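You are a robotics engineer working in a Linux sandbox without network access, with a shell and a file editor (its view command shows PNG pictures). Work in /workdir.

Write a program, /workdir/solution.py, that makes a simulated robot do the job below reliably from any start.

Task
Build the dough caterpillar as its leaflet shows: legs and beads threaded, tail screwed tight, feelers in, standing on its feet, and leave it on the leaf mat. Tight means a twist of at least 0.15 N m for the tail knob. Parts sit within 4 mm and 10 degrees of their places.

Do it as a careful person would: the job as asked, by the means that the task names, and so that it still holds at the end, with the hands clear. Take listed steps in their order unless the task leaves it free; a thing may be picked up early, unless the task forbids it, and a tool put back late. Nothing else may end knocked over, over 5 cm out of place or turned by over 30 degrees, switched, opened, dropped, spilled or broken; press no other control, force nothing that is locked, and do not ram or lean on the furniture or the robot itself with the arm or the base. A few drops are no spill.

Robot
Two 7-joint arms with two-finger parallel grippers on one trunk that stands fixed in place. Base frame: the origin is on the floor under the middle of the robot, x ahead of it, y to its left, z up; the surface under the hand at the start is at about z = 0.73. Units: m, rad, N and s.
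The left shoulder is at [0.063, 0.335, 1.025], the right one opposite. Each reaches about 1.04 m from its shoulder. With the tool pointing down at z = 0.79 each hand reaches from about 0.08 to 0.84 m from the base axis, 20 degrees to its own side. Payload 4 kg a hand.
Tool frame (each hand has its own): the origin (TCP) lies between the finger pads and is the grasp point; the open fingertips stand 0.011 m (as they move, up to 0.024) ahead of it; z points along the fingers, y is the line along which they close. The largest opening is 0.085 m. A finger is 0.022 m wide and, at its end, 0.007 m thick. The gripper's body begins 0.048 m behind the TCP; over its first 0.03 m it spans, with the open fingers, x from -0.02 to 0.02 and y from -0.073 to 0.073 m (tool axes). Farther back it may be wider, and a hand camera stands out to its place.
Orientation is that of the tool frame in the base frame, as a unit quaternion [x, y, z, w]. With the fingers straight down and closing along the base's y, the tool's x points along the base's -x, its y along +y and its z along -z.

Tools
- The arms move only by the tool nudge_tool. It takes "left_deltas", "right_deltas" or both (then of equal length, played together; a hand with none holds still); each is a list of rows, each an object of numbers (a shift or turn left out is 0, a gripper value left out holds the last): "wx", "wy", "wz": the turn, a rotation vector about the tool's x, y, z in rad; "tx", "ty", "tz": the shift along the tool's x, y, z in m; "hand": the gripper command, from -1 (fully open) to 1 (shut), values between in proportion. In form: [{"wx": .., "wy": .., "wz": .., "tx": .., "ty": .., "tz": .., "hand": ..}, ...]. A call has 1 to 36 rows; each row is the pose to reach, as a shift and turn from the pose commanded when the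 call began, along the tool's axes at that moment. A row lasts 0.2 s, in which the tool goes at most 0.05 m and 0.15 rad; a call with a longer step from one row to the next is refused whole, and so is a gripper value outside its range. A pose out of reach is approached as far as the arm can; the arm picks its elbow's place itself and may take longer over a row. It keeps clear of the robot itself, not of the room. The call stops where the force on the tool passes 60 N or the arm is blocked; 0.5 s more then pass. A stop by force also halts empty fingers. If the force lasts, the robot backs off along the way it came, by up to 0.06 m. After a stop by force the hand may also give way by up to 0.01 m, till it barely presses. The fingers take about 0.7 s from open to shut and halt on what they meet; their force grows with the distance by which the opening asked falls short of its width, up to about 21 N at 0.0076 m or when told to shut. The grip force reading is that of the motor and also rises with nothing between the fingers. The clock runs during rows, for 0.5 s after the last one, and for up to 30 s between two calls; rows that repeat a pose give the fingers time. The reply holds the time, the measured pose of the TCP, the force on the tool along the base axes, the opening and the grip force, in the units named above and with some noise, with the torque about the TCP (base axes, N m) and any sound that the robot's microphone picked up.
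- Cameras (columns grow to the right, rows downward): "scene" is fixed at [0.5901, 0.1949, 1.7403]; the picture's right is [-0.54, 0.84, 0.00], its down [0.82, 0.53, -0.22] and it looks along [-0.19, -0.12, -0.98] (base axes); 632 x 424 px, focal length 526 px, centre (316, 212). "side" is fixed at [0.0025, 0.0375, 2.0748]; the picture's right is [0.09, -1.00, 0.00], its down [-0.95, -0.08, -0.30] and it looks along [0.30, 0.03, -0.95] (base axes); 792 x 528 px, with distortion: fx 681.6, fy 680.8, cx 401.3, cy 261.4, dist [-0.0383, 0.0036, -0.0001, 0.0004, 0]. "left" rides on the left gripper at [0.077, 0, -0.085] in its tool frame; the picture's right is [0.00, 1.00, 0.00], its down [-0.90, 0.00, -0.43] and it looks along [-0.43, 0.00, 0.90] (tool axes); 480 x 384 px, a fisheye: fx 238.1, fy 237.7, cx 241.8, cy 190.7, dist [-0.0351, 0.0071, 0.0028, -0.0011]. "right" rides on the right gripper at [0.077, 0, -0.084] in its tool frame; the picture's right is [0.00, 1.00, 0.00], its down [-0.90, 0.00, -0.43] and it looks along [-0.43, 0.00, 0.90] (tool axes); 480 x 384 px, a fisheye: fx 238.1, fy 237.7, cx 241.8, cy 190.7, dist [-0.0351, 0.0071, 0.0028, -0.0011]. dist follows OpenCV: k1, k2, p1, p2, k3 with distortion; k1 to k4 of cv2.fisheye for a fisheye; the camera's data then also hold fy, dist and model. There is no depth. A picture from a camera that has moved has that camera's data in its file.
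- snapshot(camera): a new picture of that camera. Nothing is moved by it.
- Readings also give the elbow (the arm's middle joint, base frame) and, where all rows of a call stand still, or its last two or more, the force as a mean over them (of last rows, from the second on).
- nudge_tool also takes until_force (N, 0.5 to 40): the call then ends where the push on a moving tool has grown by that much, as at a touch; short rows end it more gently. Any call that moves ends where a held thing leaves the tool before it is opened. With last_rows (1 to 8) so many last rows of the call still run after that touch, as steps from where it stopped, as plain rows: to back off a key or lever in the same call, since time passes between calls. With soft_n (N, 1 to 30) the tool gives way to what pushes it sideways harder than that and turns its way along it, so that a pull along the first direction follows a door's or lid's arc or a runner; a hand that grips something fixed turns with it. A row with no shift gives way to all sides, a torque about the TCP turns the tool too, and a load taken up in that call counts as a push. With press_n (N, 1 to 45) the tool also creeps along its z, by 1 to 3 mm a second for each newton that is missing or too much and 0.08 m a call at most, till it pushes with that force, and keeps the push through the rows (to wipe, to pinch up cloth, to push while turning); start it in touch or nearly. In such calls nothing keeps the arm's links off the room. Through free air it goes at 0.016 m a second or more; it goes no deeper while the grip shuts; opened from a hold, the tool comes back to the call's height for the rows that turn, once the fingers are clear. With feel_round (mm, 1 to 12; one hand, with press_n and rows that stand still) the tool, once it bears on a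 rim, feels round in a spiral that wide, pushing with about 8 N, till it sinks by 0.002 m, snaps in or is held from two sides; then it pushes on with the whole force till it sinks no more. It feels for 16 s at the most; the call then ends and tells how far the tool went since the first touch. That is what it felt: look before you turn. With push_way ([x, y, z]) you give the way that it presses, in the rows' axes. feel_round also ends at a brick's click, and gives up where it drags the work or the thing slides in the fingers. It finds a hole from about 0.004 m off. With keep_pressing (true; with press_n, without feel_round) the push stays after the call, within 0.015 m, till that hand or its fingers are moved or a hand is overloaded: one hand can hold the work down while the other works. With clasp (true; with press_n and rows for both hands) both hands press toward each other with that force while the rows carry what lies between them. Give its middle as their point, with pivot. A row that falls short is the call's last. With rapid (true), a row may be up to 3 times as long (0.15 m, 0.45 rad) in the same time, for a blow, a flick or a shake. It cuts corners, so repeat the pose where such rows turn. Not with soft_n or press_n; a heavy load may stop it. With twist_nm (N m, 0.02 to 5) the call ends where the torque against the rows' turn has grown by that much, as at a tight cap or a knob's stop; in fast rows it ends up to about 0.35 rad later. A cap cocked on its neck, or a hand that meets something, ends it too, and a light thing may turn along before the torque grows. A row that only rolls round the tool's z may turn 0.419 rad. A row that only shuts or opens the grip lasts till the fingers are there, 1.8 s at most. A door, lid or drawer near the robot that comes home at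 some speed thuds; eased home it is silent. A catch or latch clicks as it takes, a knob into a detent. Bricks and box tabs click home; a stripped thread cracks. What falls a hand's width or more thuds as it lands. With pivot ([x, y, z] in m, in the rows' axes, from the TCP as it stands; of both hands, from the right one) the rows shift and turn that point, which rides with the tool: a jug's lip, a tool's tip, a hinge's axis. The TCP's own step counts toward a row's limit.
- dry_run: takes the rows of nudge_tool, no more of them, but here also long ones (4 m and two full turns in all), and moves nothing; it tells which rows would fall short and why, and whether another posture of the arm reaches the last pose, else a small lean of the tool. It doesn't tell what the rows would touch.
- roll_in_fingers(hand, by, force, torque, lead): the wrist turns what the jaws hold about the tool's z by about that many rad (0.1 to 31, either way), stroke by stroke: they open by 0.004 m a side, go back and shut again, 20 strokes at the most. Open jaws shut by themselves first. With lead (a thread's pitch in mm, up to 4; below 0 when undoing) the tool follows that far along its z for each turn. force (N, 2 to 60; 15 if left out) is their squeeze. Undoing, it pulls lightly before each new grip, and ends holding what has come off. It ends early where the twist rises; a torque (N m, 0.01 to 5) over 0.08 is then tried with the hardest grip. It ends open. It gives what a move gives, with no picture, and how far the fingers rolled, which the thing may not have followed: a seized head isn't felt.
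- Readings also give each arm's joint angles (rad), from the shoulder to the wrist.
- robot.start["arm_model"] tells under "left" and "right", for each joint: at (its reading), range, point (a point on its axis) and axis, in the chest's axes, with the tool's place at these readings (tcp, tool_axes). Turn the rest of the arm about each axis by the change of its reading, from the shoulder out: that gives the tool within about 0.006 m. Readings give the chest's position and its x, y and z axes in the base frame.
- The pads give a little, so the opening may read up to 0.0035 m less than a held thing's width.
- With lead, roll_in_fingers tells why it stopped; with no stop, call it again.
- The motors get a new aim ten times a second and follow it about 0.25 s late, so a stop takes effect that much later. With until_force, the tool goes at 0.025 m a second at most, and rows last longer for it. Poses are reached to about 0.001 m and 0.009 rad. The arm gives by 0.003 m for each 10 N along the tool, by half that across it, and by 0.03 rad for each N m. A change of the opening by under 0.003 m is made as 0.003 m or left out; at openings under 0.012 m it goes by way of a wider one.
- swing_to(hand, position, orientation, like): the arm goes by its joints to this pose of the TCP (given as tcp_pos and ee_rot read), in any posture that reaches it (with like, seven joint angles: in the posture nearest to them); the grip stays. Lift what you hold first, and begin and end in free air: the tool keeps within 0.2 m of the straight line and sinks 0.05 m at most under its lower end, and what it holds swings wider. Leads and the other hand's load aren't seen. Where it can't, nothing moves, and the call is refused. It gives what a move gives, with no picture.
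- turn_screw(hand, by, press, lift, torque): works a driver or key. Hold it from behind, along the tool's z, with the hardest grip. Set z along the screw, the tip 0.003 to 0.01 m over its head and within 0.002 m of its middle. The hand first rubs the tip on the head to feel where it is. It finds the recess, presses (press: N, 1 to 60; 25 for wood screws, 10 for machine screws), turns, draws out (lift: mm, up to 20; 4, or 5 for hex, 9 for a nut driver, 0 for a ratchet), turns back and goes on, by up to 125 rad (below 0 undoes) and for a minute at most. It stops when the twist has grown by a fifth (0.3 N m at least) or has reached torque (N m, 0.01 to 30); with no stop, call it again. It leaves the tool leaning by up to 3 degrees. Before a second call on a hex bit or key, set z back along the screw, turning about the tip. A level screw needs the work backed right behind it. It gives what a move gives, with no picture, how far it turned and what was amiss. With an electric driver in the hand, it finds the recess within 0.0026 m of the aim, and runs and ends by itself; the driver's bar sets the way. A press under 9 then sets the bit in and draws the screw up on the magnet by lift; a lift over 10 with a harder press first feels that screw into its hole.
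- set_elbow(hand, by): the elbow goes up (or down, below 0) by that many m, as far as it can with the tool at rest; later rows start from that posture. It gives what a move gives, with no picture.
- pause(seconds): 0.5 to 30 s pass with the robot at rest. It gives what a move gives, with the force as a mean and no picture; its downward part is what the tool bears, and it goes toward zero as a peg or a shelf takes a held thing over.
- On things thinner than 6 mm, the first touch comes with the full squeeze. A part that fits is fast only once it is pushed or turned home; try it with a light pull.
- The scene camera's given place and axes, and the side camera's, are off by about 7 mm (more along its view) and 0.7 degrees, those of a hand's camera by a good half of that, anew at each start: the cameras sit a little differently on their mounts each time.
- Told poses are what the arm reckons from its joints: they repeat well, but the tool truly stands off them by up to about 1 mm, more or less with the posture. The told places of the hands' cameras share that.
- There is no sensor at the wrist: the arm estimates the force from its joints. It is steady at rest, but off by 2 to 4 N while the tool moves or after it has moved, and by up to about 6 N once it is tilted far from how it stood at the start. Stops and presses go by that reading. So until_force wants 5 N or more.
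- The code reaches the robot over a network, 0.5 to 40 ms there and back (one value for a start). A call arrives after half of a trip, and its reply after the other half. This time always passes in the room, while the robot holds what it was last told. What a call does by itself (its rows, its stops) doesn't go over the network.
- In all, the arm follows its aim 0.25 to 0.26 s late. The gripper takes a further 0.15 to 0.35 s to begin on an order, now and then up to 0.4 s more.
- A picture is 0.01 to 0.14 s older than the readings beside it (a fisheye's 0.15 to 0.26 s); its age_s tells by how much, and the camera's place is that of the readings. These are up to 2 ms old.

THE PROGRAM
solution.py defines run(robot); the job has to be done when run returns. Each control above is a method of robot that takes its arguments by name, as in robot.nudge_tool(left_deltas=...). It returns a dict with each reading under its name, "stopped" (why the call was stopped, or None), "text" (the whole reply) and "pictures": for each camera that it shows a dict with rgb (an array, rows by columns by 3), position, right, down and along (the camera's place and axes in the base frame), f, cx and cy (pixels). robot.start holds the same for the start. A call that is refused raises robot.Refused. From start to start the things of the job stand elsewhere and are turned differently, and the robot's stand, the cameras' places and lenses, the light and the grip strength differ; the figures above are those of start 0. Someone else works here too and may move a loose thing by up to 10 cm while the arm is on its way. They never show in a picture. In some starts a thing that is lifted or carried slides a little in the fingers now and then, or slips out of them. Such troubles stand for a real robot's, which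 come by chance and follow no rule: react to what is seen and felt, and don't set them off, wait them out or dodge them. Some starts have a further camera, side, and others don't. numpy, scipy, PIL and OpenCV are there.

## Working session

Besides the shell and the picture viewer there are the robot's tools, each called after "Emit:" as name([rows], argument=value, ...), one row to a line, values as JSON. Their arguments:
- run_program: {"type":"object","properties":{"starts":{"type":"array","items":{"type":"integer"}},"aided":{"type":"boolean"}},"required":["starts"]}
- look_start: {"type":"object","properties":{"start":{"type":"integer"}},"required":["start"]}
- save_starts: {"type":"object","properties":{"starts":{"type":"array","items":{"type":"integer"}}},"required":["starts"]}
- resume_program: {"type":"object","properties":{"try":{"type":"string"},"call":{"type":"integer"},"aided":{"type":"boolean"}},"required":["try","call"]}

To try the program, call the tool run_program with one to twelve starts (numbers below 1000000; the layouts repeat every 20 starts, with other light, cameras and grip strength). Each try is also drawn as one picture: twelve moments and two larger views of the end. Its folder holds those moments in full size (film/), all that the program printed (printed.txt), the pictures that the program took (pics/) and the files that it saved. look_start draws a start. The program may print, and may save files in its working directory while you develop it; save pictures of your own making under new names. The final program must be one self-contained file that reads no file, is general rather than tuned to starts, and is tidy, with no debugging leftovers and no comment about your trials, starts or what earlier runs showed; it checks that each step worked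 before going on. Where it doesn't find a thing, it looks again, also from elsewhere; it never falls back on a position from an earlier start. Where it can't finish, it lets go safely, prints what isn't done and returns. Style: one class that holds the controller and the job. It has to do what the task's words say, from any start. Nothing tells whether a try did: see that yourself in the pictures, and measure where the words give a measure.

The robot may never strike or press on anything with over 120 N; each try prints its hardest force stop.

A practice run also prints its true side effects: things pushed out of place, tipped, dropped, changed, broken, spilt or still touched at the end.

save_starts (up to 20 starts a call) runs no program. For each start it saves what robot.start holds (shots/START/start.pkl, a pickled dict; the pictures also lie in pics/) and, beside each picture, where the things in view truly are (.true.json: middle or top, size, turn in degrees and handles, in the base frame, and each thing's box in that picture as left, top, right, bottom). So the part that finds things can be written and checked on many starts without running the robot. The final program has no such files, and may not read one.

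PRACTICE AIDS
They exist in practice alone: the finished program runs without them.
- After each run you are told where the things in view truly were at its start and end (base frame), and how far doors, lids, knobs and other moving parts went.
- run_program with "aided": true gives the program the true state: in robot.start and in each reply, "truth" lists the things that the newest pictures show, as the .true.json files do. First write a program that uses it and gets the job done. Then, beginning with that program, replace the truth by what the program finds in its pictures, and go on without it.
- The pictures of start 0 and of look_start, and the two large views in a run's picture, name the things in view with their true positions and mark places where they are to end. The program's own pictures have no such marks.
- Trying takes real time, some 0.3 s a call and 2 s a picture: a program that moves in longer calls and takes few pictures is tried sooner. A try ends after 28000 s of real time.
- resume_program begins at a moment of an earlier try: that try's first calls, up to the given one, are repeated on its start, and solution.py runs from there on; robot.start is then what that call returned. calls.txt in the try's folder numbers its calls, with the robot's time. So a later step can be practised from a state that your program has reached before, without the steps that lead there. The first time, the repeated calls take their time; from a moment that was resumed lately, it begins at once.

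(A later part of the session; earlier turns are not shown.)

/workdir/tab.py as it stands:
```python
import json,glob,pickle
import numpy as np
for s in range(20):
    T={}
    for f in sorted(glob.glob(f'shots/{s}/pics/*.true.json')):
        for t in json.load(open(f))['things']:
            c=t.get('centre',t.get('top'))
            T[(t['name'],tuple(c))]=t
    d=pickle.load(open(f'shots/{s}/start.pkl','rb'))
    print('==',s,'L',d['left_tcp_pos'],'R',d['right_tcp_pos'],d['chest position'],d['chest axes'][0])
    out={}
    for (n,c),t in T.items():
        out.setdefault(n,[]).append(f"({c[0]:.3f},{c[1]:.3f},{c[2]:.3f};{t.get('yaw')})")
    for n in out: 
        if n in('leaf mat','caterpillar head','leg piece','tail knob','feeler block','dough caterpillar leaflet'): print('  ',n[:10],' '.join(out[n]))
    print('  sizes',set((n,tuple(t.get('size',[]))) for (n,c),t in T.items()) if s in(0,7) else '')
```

```bash
cd /workdir; ls -la . dev runs; cat dev/k2.py; cat dev/cam.py
```

```text
.:
total 44
drwxr-xr-x  8 agent agent 4096 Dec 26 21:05 .
drwxr-xr-x 22 root  root  4096 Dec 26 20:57 ..
drwxr-xr-x  2 agent agent 4096 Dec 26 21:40 dev
drwxr-xr-x  2 agent agent 4096 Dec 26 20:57 pics
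drwxr-xr-x  9 agent agent 4096 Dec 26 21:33 runs
drwxr-xr-x 22 agent agent 4096 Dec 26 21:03 shots
-rw-r--r--  1 agent agent 6909 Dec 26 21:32 solution.py
drwxr-xr-x  3 agent agent 4096 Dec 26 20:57 start0
-rw-r--r--  1 agent agent  819 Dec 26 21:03 tab.py
drwxr-xr-x  2 agent agent 4096 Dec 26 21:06 v

dev:
total 72
drwxr-xr-x 2 agent agent 4096 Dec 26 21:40 .
drwxr-xr-x 8 agent agent 4096 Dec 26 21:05 ..
-rw-r--r-- 1 agent agent 1717 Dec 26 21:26 ba.py
-rw-r--r-- 1 agent agent 3700 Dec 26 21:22 base.py
-rw-r--r-- 1 agent agent 3084 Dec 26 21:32 base2.py
-rw-r--r-- 1 agent agent 1449 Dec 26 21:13 cam.py
-rw-r--r-- 1 agent agent 1613 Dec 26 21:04 ex1.py
-rw-r--r-- 1 agent agent 2768 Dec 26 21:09 ex2.py
-rw-r--r-- 1 agent agent 1956 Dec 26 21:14 ex3.py
-rw-r--r-- 1 agent agent 2004 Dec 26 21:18 ex4.py
-rw-r--r-- 1 agent agent 1822 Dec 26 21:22 ex5.py
-rw-r--r-- 1 agent agent  684 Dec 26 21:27 ex6.py
-rw-r--r-- 1 agent agent 3825 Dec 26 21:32 ex7.py
-rw-r--r-- 1 agent agent 2735 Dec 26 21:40 k2.py
-rw-r--r-- 1 agent agent 2100 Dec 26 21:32 kin.py
-rw-r--r-- 1 agent agent  808 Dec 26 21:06 mont.py
-rw-r--r-- 1 agent agent 1598 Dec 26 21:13 ortho.py
-rw-r--r-- 1 agent agent 1644 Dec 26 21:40 t_k2.py

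runs:
total 36
drwxr-xr-x 9 agent agent 4096 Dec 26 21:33 .
drwxr-xr-x 8 agent agent 4096 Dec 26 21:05 ..
drwxr-xr-x 4 agent agent 4096 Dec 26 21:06 002_start0
drwxr-xr-x 4 agent agent 4096 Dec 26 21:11 003_start0
drwxr-xr-x 4 agent agent 4096 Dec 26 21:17 004_start0
drwxr-xr-x 4 agent agent 4096 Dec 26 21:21 005_start0
drwxr-xr-x 4 agent agent 4096 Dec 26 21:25 006_start0
drwxr-xr-x 4 agent agent 4096 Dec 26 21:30 007_start0
drwxr-xr-x 4 agent agent 4096 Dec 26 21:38 008_start0
import numpy as np, cv2, time, pickle
from types import SimpleNamespace as Record
from scipy.spatial.transform import Rotation
DEG=np.pi/180
UP=np.array([0,0,1.]); DOWN=np.diag([-1.,1,-1])
def rot(v):
    v=np.asarray(v,float)
    return Rotation.from_rotvec(v.reshape(-1,3)).as_matrix().reshape(v.shape[:-1]+(3,3))
def rotvec(R):
    return Rotation.from_matrix(R.reshape(-1,3,3)).as_rotvec().reshape(R.shape[:-2]+(3,))
def yawed(a): return rot(np.asarray(a)[...,None]*UP)
def wrap(a): return (a+np.pi)%(2*np.pi)-np.pi
def along(a): return np.array([np.cos(a),np.sin(a),0.])
def aim(heading,lean=0.): return yawed(heading)@rot([0,-lean,0])@DOWN
def heading_of(R): return np.arctan2(-R[...,0,1],R[...,1,1])
def T(R): return np.swapaxes(R,-1,-2)
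def between(p0,R0,p1,R1,turn,s):
    """pose at share s"""
    rest=rotvec(T(R0)@yawed(-turn)@R1)
    return p0+(p1-p0)*s, yawed(turn*s)@R0@rot(rest*s)
def arm_model(start,h):
    m=start['arm_model'][h]; o=np.array(start['chest position']); ax=np.array(m['axis'])
    return Record(at=np.array(m['at']),limits=np.array(m['range']),points=np.array(m['point'])+o,axes=ax/np.linalg.norm(ax,axis=1)[:,None],tcp=np.array(m['tcp'])+o,R=Rotation.from_matrix(np.array(m['tool_axes']).T).as_matrix())
def forward(arm,q):
    turns=rot((q-arm.at)[...,None]*arm.axes)
    R=np.broadcast_to(np.eye(3),q.shape[:-1]+(3,3)); t=np.zeros(q.shape[:-1]+(3,)); P=[];A=[]
    for i in range(7):
        p=R@arm.points[i]+t; P.append(p); A.append(R@arm.axes[i])
        R=R@turns[...,i,:,:]; t=p-R@arm.points[i]
    return R@arm.tcp+t,R@arm.R,np.stack(P,-2),np.stack(A,-2)
def follow(arm,q,p1,R1,turn,steps=24):
    p0,R0,_,_=forward(arm,q); strain=np.zeros(len(q))
    for k in list(range(1,steps+1))+[steps]:
        p,R=between(p0,R0,p1,R1,turn,k/steps)
        x,Q,P,A=forward(arm,q)
        e=np.concatenate([p-x,rotvec(R@T(Q))],-1)
        J=np.concatenate([np.cross(A,x[:,None]-P),A],-1)
        q=q+(J@np.linalg.solve(T(J)@J+1e-4*np.eye(6),e[...,None]))[...,0]
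        room=np.minimum(q-arm.limits[:,0],arm.limits[:,1]-q)
        s=np.maximum(0,1-room/np.array([.4,.3,.4,.25,.4,.25,.45])).max(1)
        s=np.maximum(s,(0.6-q[:,3])/0.4); s=np.maximum(s,0.6*(1-abs(q[:,5])/0.35))
        s=np.maximum(s,(P[:,3:,1].max(1)-0.41)/0.04)
        strain=np.maximum(strain,s)
    miss=np.linalg.norm(forward(arm,q)[0]-p1,axis=-1)
    return q,strain+miss/0.01
def best_turn(arm,q,p1,R1):
    n=len(q); short=wrap(heading_of(R1)-heading_of(forward(arm,q)[1]))
    turn=np.r_[short,short-np.where(short>0,2,-2)*np.pi]
    two=lambda a:np.concatenate([a,a])
    q2,s=follow(arm,two(q),two(p1),two(R1),turn)
    k=np.arange(n)+n*(s[n:]+0.05*abs(turn[n:])+0.2<s[:n]+0.05*abs(turn[:n]))
    return turn[k],q2[k],s[k]
import numpy as np, cv2, json, glob, pickle
from scipy.spatial.transform import Rotation as Rot
from scipy.optimize import least_squares
class Cam:
    def __init__(s,p,corr=np.zeros(6)):
        s.p=p; s.rgb=p.get('rgb')
        R=np.stack([p['right'],p['down'],p['along']],1).astype(float)
        u,_,vt=np.linalg.svd(R); s.R0=u@vt; s.t0=np.array(p['position'],float)
        s.f=np.array([p['f'],p.get('fy',p['f'])]); s.c=np.array([p['cx'],p['cy']]); s.k=np.array(p['dist'])
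        s.set(corr)
    def set(s,corr):
        s.R=s.R0@Rot.from_rotvec(corr[3:]).as_matrix(); s.t=s.t0+s.R0@corr[:3]; return s
    def projc(s,q):
        r=np.hypot(q[...,0],q[...,1]); th=np.arctan2(r,q[...,2]); t2=th*th; k=s.k
        d=th*(1+t2*(k[0]+t2*(k[1]+t2*(k[2]+t2*k[3]))))
        return q[...,:2]*(d/np.maximum(r,1e-12))[...,None]*s.f+s.c
    def proj(s,P): return s.projc((np.asarray(P,float)-s.t)@s.R)
    def rayc(s,px):
        m=(np.asarray(px,float)-s.c)/s.f; d=np.linalg.norm(m,axis=-1); th=d.copy(); k=s.k
        for _ in range(8):
            t2=th*th; th=d/(1+t2*(k[0]+t2*(k[1]+t2*(k[2]+t2*k[3]))))
        return np.concatenate([m*(np.sin(th)/np.maximum(d,1e-12))[...,None],np.cos(th)[...,None]],-1)
    def ray(s,px): return s.rayc(px)@s.R.T
    def onz(s,px,z):
        d=s.ray(px); return s.t+d*((z-s.t[2])/d[...,2])[...,None]
def load(f):
    p=json.load(open(f.replace('.png','.json'))); p['rgb']=cv2.imread(f)[...,::-1].copy(); return p
```

```bash
cd /workdir; cat dev/base2.py; cat dev/ex7.py; cat dev/t_k2.py; cat dev/mont.py
```

```text
import numpy as np, cv2, time, pickle
from scipy.spatial.transform import Rotation as Rot
D=np.radians
def Rz(a): return Rot.from_rotvec([0,0,a]).as_matrix()
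def Ry(a): return Rot.from_rotvec([0,a,0]).as_matrix()
def Rx(a): return Rot.from_rotvec([a,0,0]).as_matrix()
DOWN=np.diag([-1.,1,-1])
def tilt(head,t): return Rz(D(head))@Ry(-D(t))@DOWN
def extra(r): return [l for l in r['text'].split('\n') if not l.startswith(('left_','right_','chest','t:')) and 'joints allow' not in l]
class Ctl:
    def __init__(s, robot):
        s.r=robot; s.last=robot.start; s.n=0
        if 'left_tcp_pos' not in s.last: s.last=robot.pause(seconds=0.5)
        s.cmd={h:s.pose(h) for h in('left','right')}
    def pose(s,h): return np.array(s.last[h+'_tcp_pos']), Rot.from_quat(s.last[h+'_ee_rot']).as_matrix()
    def call(s,name,**k):
        r=getattr(s.r,name)(**k)
        if 'left_tcp_pos' in r: s.last=r
        return r
    def sync(s,h): s.cmd[h]=s.pose(h)
    def enc(s,h,poses):
        p0,R0=s.cmd[h]; rows=[]
        for pi,Ri in poses:
            t=R0.T@(pi-p0); w=Rot.from_matrix(R0.T@Ri).as_rotvec()
            rows.append(dict(zip(('tx','ty','tz','wx','wy','wz'),map(float,np.r_[t,w]))))
        return rows
    def path(s,h,way,step=0.04,ang=0.12,quiet=False,**k):
        p,R=s.cmd[h]; ps=[]
        for q,Q in way:
            q=np.array(q,float); Q=R if Q is None else Q
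            rv=Rot.from_matrix(R.T@Q).as_rotvec()
            n=max(1,int(np.ceil(max(np.linalg.norm(q-p)/step,np.linalg.norm(rv)/ang))))
            ps+=[(p+(q-p)*i/n,R@Rot.from_rotvec(rv*i/n).as_matrix()) for i in range(1,n+1)]
            p,R=q,Q
        while ps:
            m=int(min(36,2.4/ang)); c,ps=ps[:m],ps[m:]
            r=s.call('nudge_tool',**{h+'_deltas':s.enc(h,c)},**k); s.cmd[h]=c[-1]
            if r['stopped'] or np.linalg.norm(s.pose(h)[0]-c[-1][0])>0.008: print('STOP',r['stopped'],extra(r)); s.sync(h); break
        q,Q=s.pose(h)
        if not quiet: print(h,'to',np.round(p,4),'err',np.round((q-p)*1000,1),np.round(np.degrees(Rot.from_matrix(Q@R.T).as_rotvec()),2),'J',s.last[h+'_joint angles'],'F',s.last[h+'_contact_force'],extra(r))
        return r
    def move(s,h,p,R=None,**k): return s.path(h,[(p,R)],**k)
    def hand(s,h,w):
        r=s.call('nudge_tool',**{h+'_deltas':[{'hand':float(np.clip(1-2*w/0.085,-1,1))}]})
        print(h,'grip',w,'->',r[h+'_gripper_width'],r[h+'_finger_force'],extra(r)); return r
    def snap(s,cam,tag=''):
        r=s.call('snapshot',camera=cam); p=r['pictures'][cam]
        pickle.dump((p,{k:v for k,v in s.last.items() if k!='pictures'},r.get('truth')),open(f'snap_{s.n:03d}_{cam}_{tag}.pkl','wb')); s.n+=1
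        s.truth=r.get('truth'); return p
    def still(s,h,tag=''):
        s.call('pause',seconds=0.5); return s.snap(h,tag)
    def near(s,xy,r=0.08):
        return [(t['name'][:6],t['centre'],t['yaw'],t['tilt']) for t in s.truth if 'tilt' in t and np.hypot(*(np.array(t['centre'][:2])-xy[:2]))<r]
    def up(s,h):
        r=s.call('set_elbow',hand=h,by=0.3); print(h,'elbow',r[h+'_elbow'],r[h+'_joint angles'],extra(r))
def run(robot):
    c=Ctl(robot)
    hd=np.array([0.524,-0.005,0]); hy=-6; Z=np.array([0,0,1.])
    u=lambda a:np.array([np.cos(D(a)),np.sin(D(a)),0])
    print(robot.dry_run(right_deltas=[{'tx':-0.1},{'tx':-0.6}])['text'])
    c.up('left'); c.up('right')
    c.path('left',[([0.40,0.33,1.05],tilt(90,0))])
    def thread(h,P,head,t,head2,off,w,wg,zrest,half,leg):
        # P: middle of the part's hole; off: TCP - P in heading frame
        while True:
            R=tilt(head,t); R2=tilt(head2,t); o=Rz(D(head))@off; o2=Rz(D(head2))@off
            hh=c.cmdh[h]; n=int(abs(head-hh)/60)+1; p=c.cmd[h][0]; q=P+o+0.16*Z
            c.path(h,[(p+(q-p)*i/n,tilt(hh+(head-hh)*i/n,t)) for i in range(1,n+1)]); c.hand(h,w+0.02); c.move(h,P+o+0.04*Z); c.still(h,'above')
            c.move(h,P+o,step=0.015); c.still(h,'pre'); c.hand(h,wg); c.move(h,P+o+0.06*Z,step=0.02); c.still(h,'held'); print('   held',c.near(P,0.03))
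            side=hd-0.07*u(0)
            n=int(abs(head-head2)/30)+1; a=P+0.06*Z; b=side+0.86*Z
            r=c.path(h,[(a+(b-a)*i/n+Rz(D(head+(head2-head)*i/n))@off,tilt(head+(head2-head)*i/n,t)) for i in range(1,n+1)]+[(side+(1.005+half)*Z+o2,R2)],step=0.03)
            if not r['stopped']: r=c.move(h,hd+(1.003+half)*Z+o2,step=0.01)
            c.cmdh[h]=head2
            if not r['stopped']: break
            c.path(h,[([0.40,c.cmd[h][0][1],1.08],None)]); c.still(h); print(c.truth)
            T=[t_ for t_ in c.truth if t_['name']==('leg piece' if leg else 'dough bead') and t_['centre'][2]<0.755]
            t_=min(T,key=lambda t_:np.linalg.norm(np.array(t_['centre'])-side-0.74*Z)); print('again',t_); P=np.array(t_['centre'])
            if leg: P=P-0.01*u(t_['yaw'])
        c.still(h,'over')
        for dx,dy in [(0,0),(1,0),(-1,0),(0,1),(0,-1),(1,1),(-1,1),(1,-1),(-1,-1),(2,0),(-2,0)]:
            d=np.array([dx,dy,0])*0.001
            c.move(h,hd+d+(1.000+half)*Z+o2,quiet=True); f0=c.last[h+'_contact_force'][2]
            c.move(h,hd+d+(0.992+half)*Z+o2,step=0.002)
            if c.last[h+'_contact_force'][2]-f0<5: break
        zend=max(zrest+0.002,0.952-off[2] if t==0 else 0)
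        c.move(h,hd+d+0.965*Z+o2,step=0.004,until_force=7); c.still(h,'on')
        if zend<0.965: c.move(h,hd+d+zend*Z+o2,step=0.005,until_force=7)
        c.still(h,'low'); print(c.near(hd))
        c.hand(h,w+0.015)
        p=c.cmd[h][0]
        if t: c.path(h,[(p-0.075*u(head2)+0.01*Z,None),(p-0.075*u(head2)+0.06*Z,None)],step=0.02)
        else: c.path(h,[(np.r_[p[:2],1.04],None),(np.r_[p[:2],1.04]+[-0.12,0.05 if h=='left' else -0.05,0],None)],step=0.02)
        c.still(h,'after'); print(c.near(hd))
    c.cmdh={'left':90,'right':0}
    def off_t(t,fwd,z): # TCP offset from the tool point (0,0,z) lying fwd of the hole
        return np.array([fwd,0,0])-tilt(0,t)[:,2]*z
    legT=np.array([-0.009-(0.0225*np.sin(D(35))-0.011*np.cos(D(35))),0,0.0247+0.001-0.005])
    thread('right',np.array([0.357,0.102,0.735])-0.01*u(-11),-11,35,hy,legT,0.028,0,0.779,0.005,True)
    thread('right',np.array([0.356,-0.029,0.748]),-20,35,-20,off_t(35,0,0.010),0.044,0.039,0.802,0.018,False)
    thread('right',np.array([0.504,-0.218,0.748]),-45,35,-20,off_t(35,0,0.010),0.044,0.039,0.838,0.018,False)
    thread('right',np.array([0.337,-0.226,0.735])-0.01*u(-5),-185,0,hy-180,np.array([0.0075,0,0.0195]),0.028,0,0.861,0.005,True)
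    thread('right',np.array([0.379,-0.119,0.748]),-90,0,-90,off_t(0,0,0.012),0.044,0.039,0.884,0.018,False)
    c.move('right',[0.42,-0.25,1.0])
    thread('left',np.array([0.315,0.179,0.748]),90,0,90,off_t(0,0,0.012),0.044,0.039,0.920,0.018,False)
    thread('left',np.array([0.366,0.314,0.735])-0.01*u(188),188,0,hy,np.array([-0.0075,0,0.0195]),0.028,0,0.943,0.005,True)
    thread('left',np.array([0.44,0.284,0.748]),90,0,90,off_t(0,0,0.012),0.044,0.039,0.966,0.018,False)
import sys,json,glob; sys.path.insert(0,'dev')
from k2 import *
np.set_printoptions(precision=2,suppress=True,linewidth=200)
def truth(s):
    Tt={}
    for f in sorted(glob.glob(f'shots/{s}/pics/*.true.json')):
        for t in json.load(open(f))['things']: Tt[(t['name'],tuple(t.get('centre',t.get('top'))))]=t
    return list(Tt.values())
if __name__=='__main__':
  st=pickle.load(open('shots/0/start.pkl','rb'))
  arms={h:arm_model(st,h) for h in('left','right')}
  def elbow_up(h,p,R):
    a=arms[h]; q=np.array([[0,0.5,0,1.6,0,1.0,0]]); 
    t,q,s=best_turn(a,q,np.array([p]),R[None]); return q
  home={'left':elbow_up('left',[0.42,0.33,1.05],aim(-np.pi)),'right':elbow_up('right',[0.42,-0.28,1.05],aim(-np.pi))}
  print(home,[forward(arms[h],home[h])[2][0,3] for h in home])
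  def seq(h,poses,q=None):
    q=home[h] if q is None else q; out=[]
    for p,R in poses:
        t,q,s=best_turn(arms[h],q,np.array([p]),R[None]); out.append(f'{s[0]:.2f}({np.degrees(t[0]):.0f})')
    return ' '.join(out),q
  t0=time.time()
  for S,hy in (((0.50,0.0),0),((0.50,0.0),-15),((0.49,0.03),10)):
    print('S',S,hy)
    for s in (0,3,7,12,13,19):
      Tt=truth(s); legs=sorted([t for t in Tt if t['name']=='leg piece'],key=lambda t:t['centre'][1])
      def op(h,t,flip,lean):
        c=np.array(t['centre']); R=aim((t['yaw']+flip)*DEG,lean*DEG); R2=aim((hy+flip)*DEG,lean*DEG)
        return seq(h,[(c+[0,0,.14],R),(c+[0,0,.02],R),([S[0]-.06,S[1],.84],R2),([*S,1.035],R2),([*S,.8 if lean else .95],R2)])
      print(s,'A tilt',*op('right',legs[1],0,35),'\n   B',*op('right',legs[0],180,0),'\n   C',*op('left',legs[2],0,0))
  print(time.time()-t0)
import sys
from PIL import Image, ImageDraw
def mont(files,out,cols=2,scale=1.0,crop=None):
    ims=[Image.open(f).convert('RGB') for f in files]
    if crop: ims=[i.crop(crop) for i in ims]
    ims=[i.resize((int(i.width*scale),int(i.height*scale)),Image.LANCZOS) for i in ims]
    W=max(i.width for i in ims);H=max(i.height for i in ims)
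    rows=(len(ims)+cols-1)//cols
    m=Image.new('RGB',(W*cols,H*rows))
    for k,i in enumerate(ims):
        ImageDraw.Draw(i).text((3,3),files[k].split('/')[-1],fill=(255,255,0))
        m.paste(i,((k%cols)*W,(k//cols)*H))
    m.save(out)
if __name__=='__main__':
    out,cols,scale=sys.argv[1],int(sys.argv[2]),float(sys.argv[3])
    fs=sys.argv[4:]; crop=None
    if ',' in fs[0]: crop=tuple(map(int,fs[0].split(','))); fs=fs[1:]
    mont(fs,out,cols,scale,crop)
```

View /workdir/start0/pics/000_scene.png

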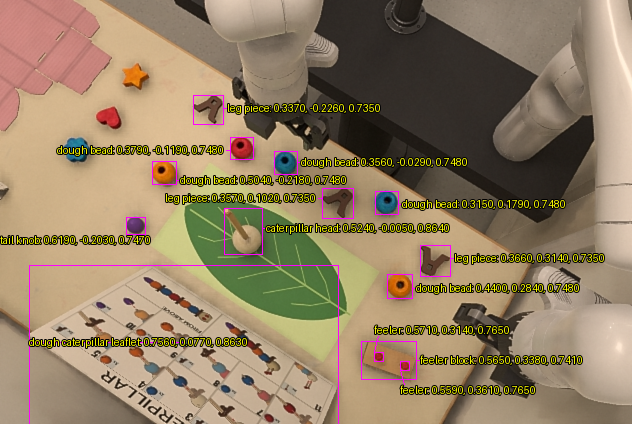

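```bash
cd /workdir; python3 dev/mont.py v/a.png 2 1.6 shots/0/pics/000_left.png shots/0/pics/000_right.png shots/4/pics/000_left.png shots/5/pics/000_right.png; cat shots/0/pics/000_right.true.json | head -c 3000; tail -40 runs/008_start0/calls.txt | cut -c1-200
```

```text
{"time_s": 0.0, "things": [{"name": "leaf mat", "top": [0.535, 0.04, 0.732], "size": [0.4, 0.2], "yaw": -90.0}, {"name": "caterpillar head", "centre": [0.524, -0.005, 0.864], "size": [0.054, 0.054, 0.265], "yaw": -6.0, "tilt": 0, "foot_top_z": [0.732, 0.997], "box": [226, 205, 258, 341]}, {"name": "leg piece", "centre": [0.357, 0.102, 0.735], "size": [0.048, 0.058, 0.01], "yaw": -11.0, "tilt": 0, "foot_top_z": [0.73, 0.74], "box": [287, 107, 323, 143]}, {"name": "dough bead", "centre": [0.356, -0.029, 0.748], "size": [0.044, 0.044, 0.036], "yaw": 95.0, "tilt": 0, "foot_top_z": [0.73, 0.766], "box": [209, 108, 241, 139]}, {"name": "dough bead", "centre": [0.44, 0.284, 0.748], "size": [0.044, 0.044, 0.036], "yaw": 97.0, "tilt": 0, "foot_top_z": [0.73, 0.766], "box": [384, 166, 406, 190]}, {"name": "leg piece", "centre": [0.337, -0.226, 0.735], "size": [0.048, 0.058, 0.01], "yaw": -5.0, "tilt": 0, "foot_top_z": [0.73, 0.74], "box": [97, 100, 131, 135]}, {"name": "dough bead", "centre": [0.379, -0.119, 0.748], "size": [0.044, 0.044, 0.036], "yaw": 86.0, "tilt": 0, "foot_top_z": [0.73, 0.766], "box": [153, 124, 183, 153]}, {"name": "dough bead", "centre": [0.315, 0.179, 0.748], "size": [0.044, 0.044, 0.036], "yaw": 64.0, "tilt": 0, "foot_top_z": [0.73, 0.766], "box": [343, 88, 374, 121]}, {"name": "leg piece", "centre": [0.366, 0.314, 0.735], "size": [0.048, 0.058, 0.01], "yaw": -172.0, "tilt": 0, "foot_top_z": [0.73, 0.74], "box": [397, 123, 425, 155]}, {"name": "dough bead", "centre": [0.504, -0.218, 0.748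], "size": [0.044, 0.044, 0.036], "yaw": 91.0, "tilt": 0, "foot_top_z": [0.73, 0.766], "box": [116, 195, 140, 220]}, {"name": "feeler", "centre": [0.559, 0.361, 0.765], "size": [0.015, 0.015, 0.059], "yaw": 104.0, "tilt": 0, "foot_top_z": [0.735, 0.794], "box": [404, 227, 419, 243]}, {"name": "feeler", "centre": [0.571, 0.314, 0.765], "size": [0.015, 0.015, 0.059], "yaw": 104.0, "tilt": 0, "foot_top_z": [0.735, 0.794], "box": [387, 233, 401, 249]}, {"name": "tail knob", "centre": [0.619, -0.203, 0.747], "size": [0.032, 0.032, 0.034], "yaw": -69.0, "tilt": 0, "foot_top_z": [0.73, 0.763]}, {"name": "feeler block", "centre": [0.565, 0.338, 0.741], "size": [0.09, 0.04, 0.022], "yaw": -76.0, "tilt": 0, "foot_top_z": [0.73, 0.752], "box": [376, 214, 415, 245]}, {"name": "door lever", "centre": [0.088, 0.522, 1.021], "handles": [[0.058, 0.444, 1.022]], "moves": "turns", "axis": [0.0, -1.0, 0.0], "pivot": [0.128, 0.502, 1.02], "now": -0.0, "shut_open": [0.0, 40.0]}, {"name": "dough caterpillar leaflet", "centre": [0.756, 0.077, 0.863], "size": [0.42, 0.193, 0.265], "yaw": -89.0, "tilt": 0, "foot_top_z": [0.73, 0.995], "box": [169, 253, 413, 401]}]}207 214.2 s snapshot
208 214.9 s nudge_tool
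209 216.2 s nudge_tool
210 217.1 s nudge_tool
211 218.2 s pause
212 218.2 s snapshot
213 219.1 s nudge_tool
214 220.1 s pause
215 220.1 s snapshot
216 221.4 s nudge_tool
217 223.4 s nudge_tool
218 224.4 s pause
219 224.4 s snapshot
220 227.1 s nudge_tool
221 228.4 s nudge_tool
222 229.6 s nudge_tool
223 230.6 s pause
224 230.6 s snapshot
225 231.7 s nudge_tool
226 232.7 s pause
227 232.8 s snapshot
228 234.1 s nudge_tool
229 234.9 s nudge_tool
230 235.9 s pause
231 235.9 s snapshot
232 236.6 s nudge_tool
233 237.4 s nudge_tool
234 238.4 s pause
235 238.4 s snapshot
236 239.1 s nudge_tool
237 240.4 s nudge_tool
238 241.4 s nudge_tool
239 242.4 s pause
240 242.4 s snapshot
241 243.4 s pause
242 243.4 s snapshot
243 244.8 s nudge_tool
244 246.3 s nudge_tool
245 247.3 s pause
246 247.3 s snapshot
```

View /workdir/v/a.png

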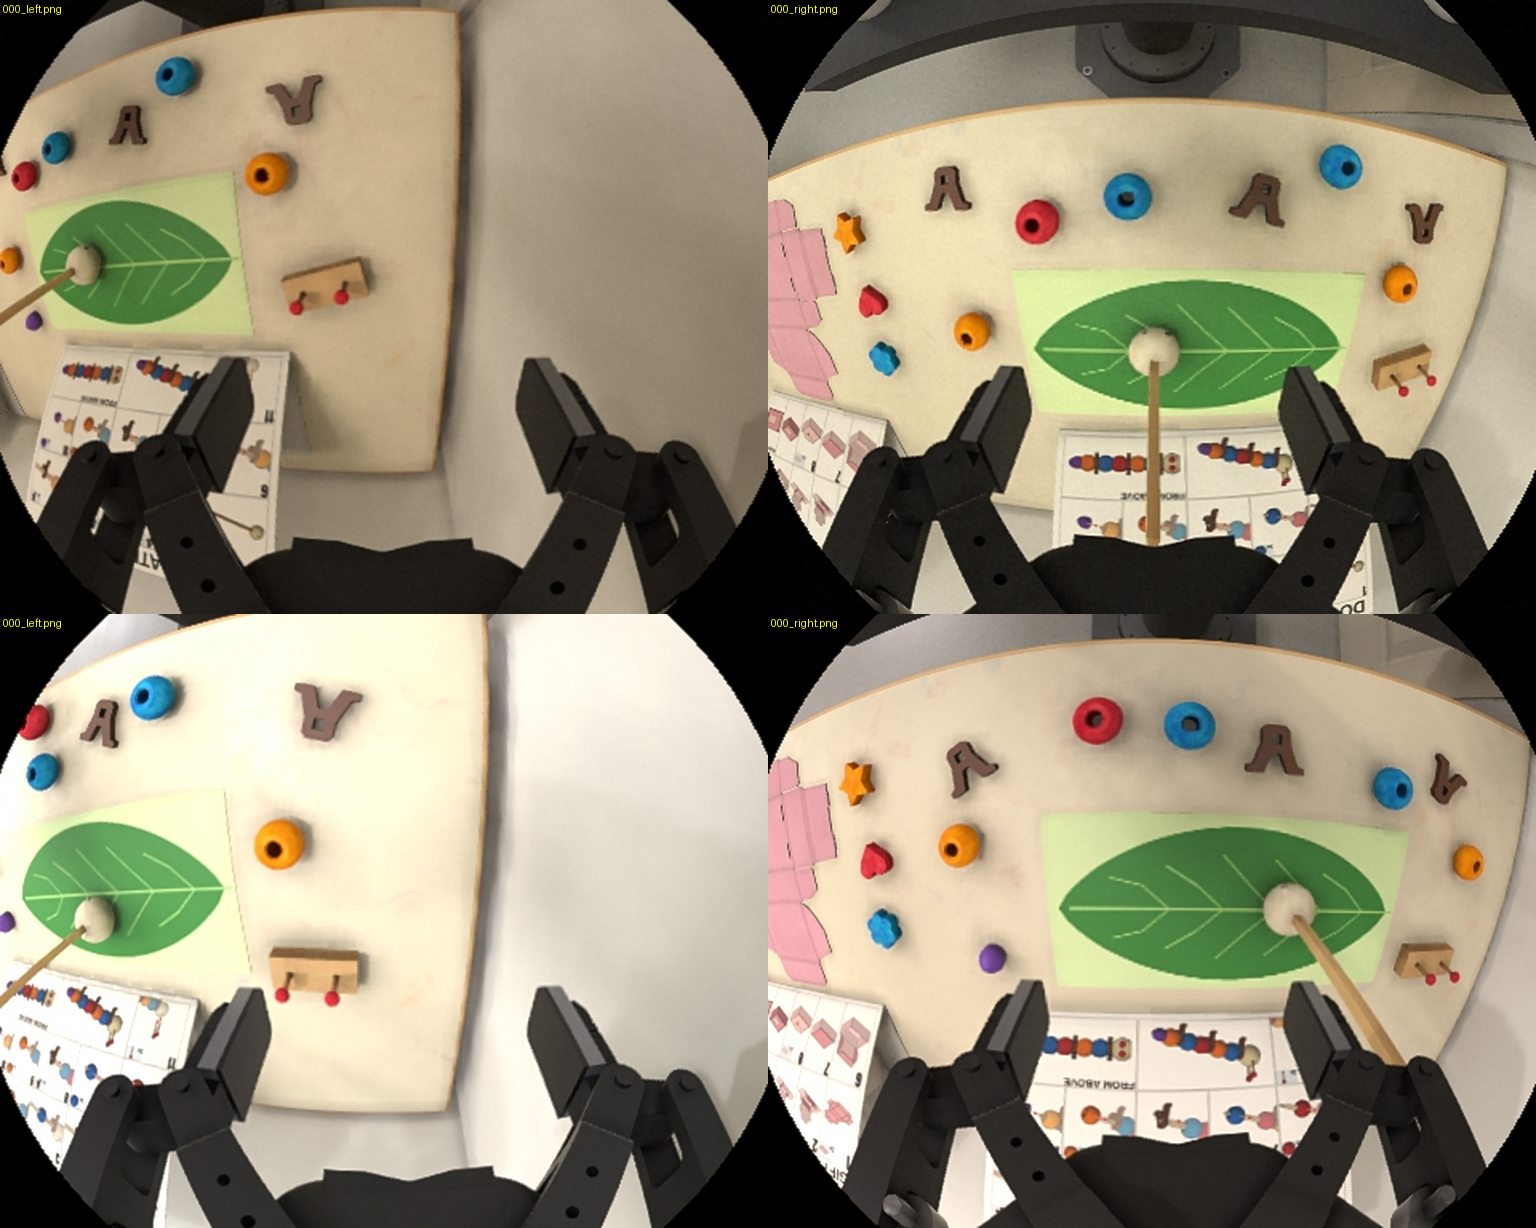

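```bash
cd /workdir; cut -c1-260 runs/008_start0/printed.txt | grep -v "^right to\|^left to" | head -70; python3 tab.py | head -30
```

```text
right hand would fall short: row 2 (row 2: joint 4 at its end (1 is at the shoulder); short by 0.328 m and 0.0 rad; no clear posture reaches the last pose from here)
left elbow [0.1889, 0.3089, 1.425] [0.209, 0.307, 0.529, 1.538, -0.157, 1.337, -2.806] ['left hand out of reach, approached as far as the arm can: row 1']
right elbow [0.1721, -0.2249, 1.416] [0.787, 0.375, -0.016, 1.496, 0.009, 1.272, 2.337] ['right hand out of reach, approached as far as the arm can: row 1']
STOP None ['left hand out of reach, approached as far as the arm can: row 11 (row 11: the arm would meet the other arm; short by 0.005 m and 0.07 rad)']
STOP None ['right hand out of reach, approached as far as the arm can: row 1 (row 1: the arm would meet the other arm; short by 0.026 m and 0.105 rad)']
right grip 0.048 -> 0.0479 0.1 []
STOP None ['right hand out of reach, approached as far as the arm can: row 1 (row 1: the arm would meet the other arm; short by 0.035 m and 0.0 rad)']
STOP None ['right hand out of reach, approached as far as the arm can: row 1 (row 1: the arm would meet the other arm; short by 0.015 m and 0.0 rad)']
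right grip 0 -> 0.0 16.8 []
STOP None ['right hand out of reach, approached as far as the arm can: row 1 (row 1: the arm would meet the other arm; short by 0.019 m and 0.0 rad)']
   held [('leg pi', [0.357, 0.102, 0.735], -11.0, 0)]
STOP None ['right hand out of reach, approached as far as the arm can: row 1 (row 1: the arm would meet the other arm; short by 0.025 m and 0.105 rad)']
STOP None ['right hand out of reach, approached as far as the arm can: row 2 (row 2: the arm would meet the other arm; short by 0.004 m and 0.0 rad)']
STOP None ['right hand out of reach, approached as far as the arm can: row 1 (row 1: the arm would meet the other arm; short by 0.03 m and 0.0 rad)']
STOP None ['right hand out of reach, approached as far as the arm can: row 4 (row 4: the arm would meet the other arm; short by 0.004 m and 0.0 rad)']
STOP stopped in row 20 (right hand): the force on the tool changed by as much as was asked; the commanded pose now lies on the row's line, as far along as the tool got ["stopped in row 20 (right hand): the force on the tool changed by as much as was asked; the
[('caterp', [0.529, -0.004, 0.865], -7.0, 2)]
right grip 0.043 -> 0.0428 0.0 []
[('caterp', [0.527, -0.004, 0.865], -7.0, 1)]
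STOP None ['right hand out of reach, approached as far as the arm can: row 1 (row 1: the arm would meet the other arm; short by 0.004 m and 0.035 rad)']
right grip 0.064 -> 0.0641 0.1 []
STOP None ['right hand out of reach, approached as far as the arm can: row 1 (row 1: the arm would meet the other arm; short by 0.032 m and 0.0 rad)']
STOP None ['right hand out of reach, approached as far as the arm can: row 1 (row 1: the arm would meet the other arm; short by 0.015 m and 0.0 rad)']
right grip 0.039 -> 0.0389 0.1 []
STOP None ['right hand out of reach, approached as far as the arm can: row 1 (row 1: the arm would meet the other arm; short by 0.019 m and 0.0 rad)']
   held [('dough ', [0.356, -0.029, 0.748], 95.0, 0)]
STOP None ['right hand out of reach, approached as far as the arm can: row 1 (row 1: the arm would meet the other arm; short by 0.014 m and 0.105 rad)']
STOP stopped in row 8 (right hand): the force on the tool changed by as much as was asked; the commanded pose now lies on the row's line, as far along as the tool got ["stopped in row 8 (right hand): the force on the tool changed by as much as was asked; the c
[('caterp', [0.524, -0.004, 0.864], -7.0, 0)]
right grip 0.059 -> 0.0587 0.1 []
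[('caterp', [0.524, -0.005, 0.864], -7.0, 0)]
right grip 0.064 -> 0.0641 0.0 []
right grip 0.039 -> 0.04 2.4 []
   held [('dough ', [0.503, -0.219, 0.807], 90.0, 0)]
STOP None ['right hand out of reach, approached as far as the arm can: row 9 (row 9: the arm would meet the other arm; short by 0.025 m and 0.0 rad)']
STOP None ['right hand out of reach, approached as far as the arm can: row 1 (row 1: the arm would meet the other arm; short by 0.01 m and 0.0 rad)']
STOP None ['right hand out of reach, approached as far as the arm can: row 1 (row 1: the arm would meet the other arm; short by 0.034 m and 0.0 rad)']
STOP None ['right hand out of reach, approached as far as the arm can: row 2 (row 2: the arm would meet the other arm; short by 0.004 m and 0.0 rad)']
STOP None ['right hand out of reach, approached as far as the arm can: row 1 (row 1: the arm would meet the other arm; short by 0.004 m and 0.0 rad)']
STOP None ['right hand out of reach, approached as far as the arm can: row 3 (row 3: the arm would meet the other arm; short by 0.005 m and 0.0 rad)']
[('caterp', [0.524, -0.005, 0.864], -7.0, 0), ('dough ', [0.463, -0.006, 0.857], 115.0, 3)]
right grip 0.059 -> 0.0598 0.0 ['heard: thud']
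STOP None ['right hand out of reach, approached as far as the arm can: row 4 (row 4: the arm would meet the other arm; short by 0.012 m and 0.0 rad)']
[('caterp', [0.537, -0.003, 0.864], -18.0, 0)]
STOP None ['right hand out of reach, approached as far as the arm can: row 1 (row 1: the arm would meet the other arm; short by 0.007 m and 0.087 rad)']
right grip 0.048 -> 0.0482 0.0 []
STOP None ['right hand out of reach, approached as far as the arm can: row 7 (row 7: joint 4 at its end (1 is at the shoulder); short by 0.039 m and 0.0 rad)']
STOP None ['right hand out of reach, approached as far as the arm can: row 1 (row 1: joint 4 at its end (1 is at the shoulder); short by 0.008 m and 0.0 rad)']
right grip 0 -> 0.0 13.9 []
STOP None ['right hand out of reach, approached as far as the arm can: row 1 (row 1: joint 4 at its end (1 is at the shoulder); short by 0.018 m and 0.0 rad)']
   held [('leg pi', [0.337, -0.226, 0.735], -5.0, 0)]
[('caterp', [0.537, -0.003, 0.864], -19.0, 0)]
right grip 0.043 -> 0.0428 0.1 []
[('caterp', [0.537, -0.003, 0.864], -19.0, 0)]
right grip 0.064 -> 0.0641 0.1 []
right grip 0.039 -> 0.04 1.8 []
   held [('dough ', [0.378, -0.119, 0.808], 86.0, 0)]
STOP stopped in row 4 (right hand): the held thing left the tool; the commanded pose is now the measured one ['stopped in row 4 (right hand): the held thing left the tool; the commanded pose is now the measured one']
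STOP None ['right hand out of reach, approached as far as the arm can: row 5 (row 5: the arm would meet the other arm; short by 0.012 m and 0.0 rad)']
[{'name': 'leaf mat', 'top': [0.535, 0.04, 0.732], 'size': [0.4, 0.2], 'yaw': -90.0}, {'name': 'caterpillar head', 'centre': [0.537, -0.003, 0.864], 'size': [0.054, 0.054, 0.265], 'yaw': -19.0, 'tilt': 0, 'foot_top_z': [0.732, 0.997]}, {'name': 'leg piece', 'c
again {'name': 'dough bead', 'centre': [0.413, -0.036, 0.752], 'size': [0.044, 0.044, 0.036], 'yaw': -124.0, 'tilt': 80, 'foot_top_z': [0.722, 0.782]}
right grip 0.064 -> 0.0641 0.0 []
right grip 0.039 -> 0.0389 0.1 []
   held [('dough ', [0.409, -0.036, 0.751], -90.0, 90)]
[('caterp', [0.536, -0.003, 0.865], -19.0, 0)]
right grip 0.059 -> 0.0587 0.1 []
[('caterp', [0.537, -0.003, 0.864], -19.0, 0)]
STOP None ['left hand out of reach, approached as far as the arm can: row 2 (row 2: joint 6, 7 at its end (1 is at the shoulder); short by 0.038 m and 0.07 rad)']
left grip 0.064 -> 0.0644 0.0 []
STOP None ['left hand out of reach, approached as far as the arm can: row 5 (row 5: joint 6, 7 at its end (1 is at the shoulder); short by 0.012 m and 0.0 rad)']
== 0 L [0.4801, 0.4035, 1.0417] R [0.376, -0.004, 1.014] [-0.0001, -0.0, 1.0247] [1.0, 0.0004, 0.0]
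   leaf mat (0.535,0.040,0.732;-90.0)
   caterpilla (0.524,-0.005,0.864;-6.0)
   leg piece (0.357,0.102,0.735;-11.0) (0.337,-0.226,0.735;-5.0) (0.366,0.314,0.735;-172.0)
   tail knob (0.619,-0.203,0.747;-69.0)
   feeler blo (0.565,0.338,0.741;-76.0)
   dough cate (0.756,0.077,0.863;-89.0)
  sizes {('leg piece', (0.048, 0.058, 0.01)), ('leaf mat', (0.4, 0.2)), ('feeler block', (0.09, 0.04, 0.022)), ('door lever', ()), ('dough caterpillar leaflet', (0.42, 0.193, 0.265)), ('feeler', (0.015, 0.015, 0.059)), ('tail knob', (0.032, 0.032, 0.034)), ('dough bead', (0.044, 0.044, 0.036)), ('caterpillar head', (0.054, 0.054, 0.265))}
== 1 L [0.3806, 0.3886, 1.0359] R [0.3753, -0.0167, 1.0456] [-0.0, -0.0001, 1.0248] [1.0, 0.0, 0.0]
   leaf mat (0.535,0.040,0.732;-90.0)
   caterpilla (0.506,0.079,0.864;24.0)
   leg piece (0.355,0.091,0.735;-37.0) (0.346,-0.200,0.735;35.0) (0.451,0.362,0.735;134.0)
   tail knob (0.605,-0.236,0.747;-98.0)
   feeler blo (0.631,0.334,0.741;-72.0)
  sizes 
== 2 L [0.3892, 0.3792, 1.064] R [0.3761, 0.0143, 1.0562] [0.0001, -0.0001, 1.0248] [1.0, 0.0, 0.0]
   leaf mat (0.535,0.040,0.732;-90.0)
   caterpilla (0.541,0.079,0.864;-8.0)
   leg piece (0.334,0.080,0.735;-29.0) (0.375,-0.221,0.735;36.0) (0.394,0.342,0.735;-177.0)
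   tail knob (0.632,-0.224,0.747;-92.0)
   feeler blo (0.571,0.346,0.741;-124.0)
  sizes 
== 3 L [0.3767, 0.3919, 1.0016] R [0.3763, -0.0052, 0.9987] [-0.0, -0.0001, 1.0249] [1.0, 0.0004, 0.0]
   leaf mat (0.535,0.040,0.732;-90.0)
   caterpilla (0.510,0.088,0.864;32.0)
   leg piece (0.346,0.119,0.735;-33.0) (0.337,-0.159,0.735;57.0) (0.461,0.396,0.735;145.0)
   tail knob (0.595,-0.222,0.747;-113.0)
   feeler blo (0.583,0.355,0.741;-119.0)
   dough cate (0.754,0.058,0.863;-90.0)
  sizes 
```

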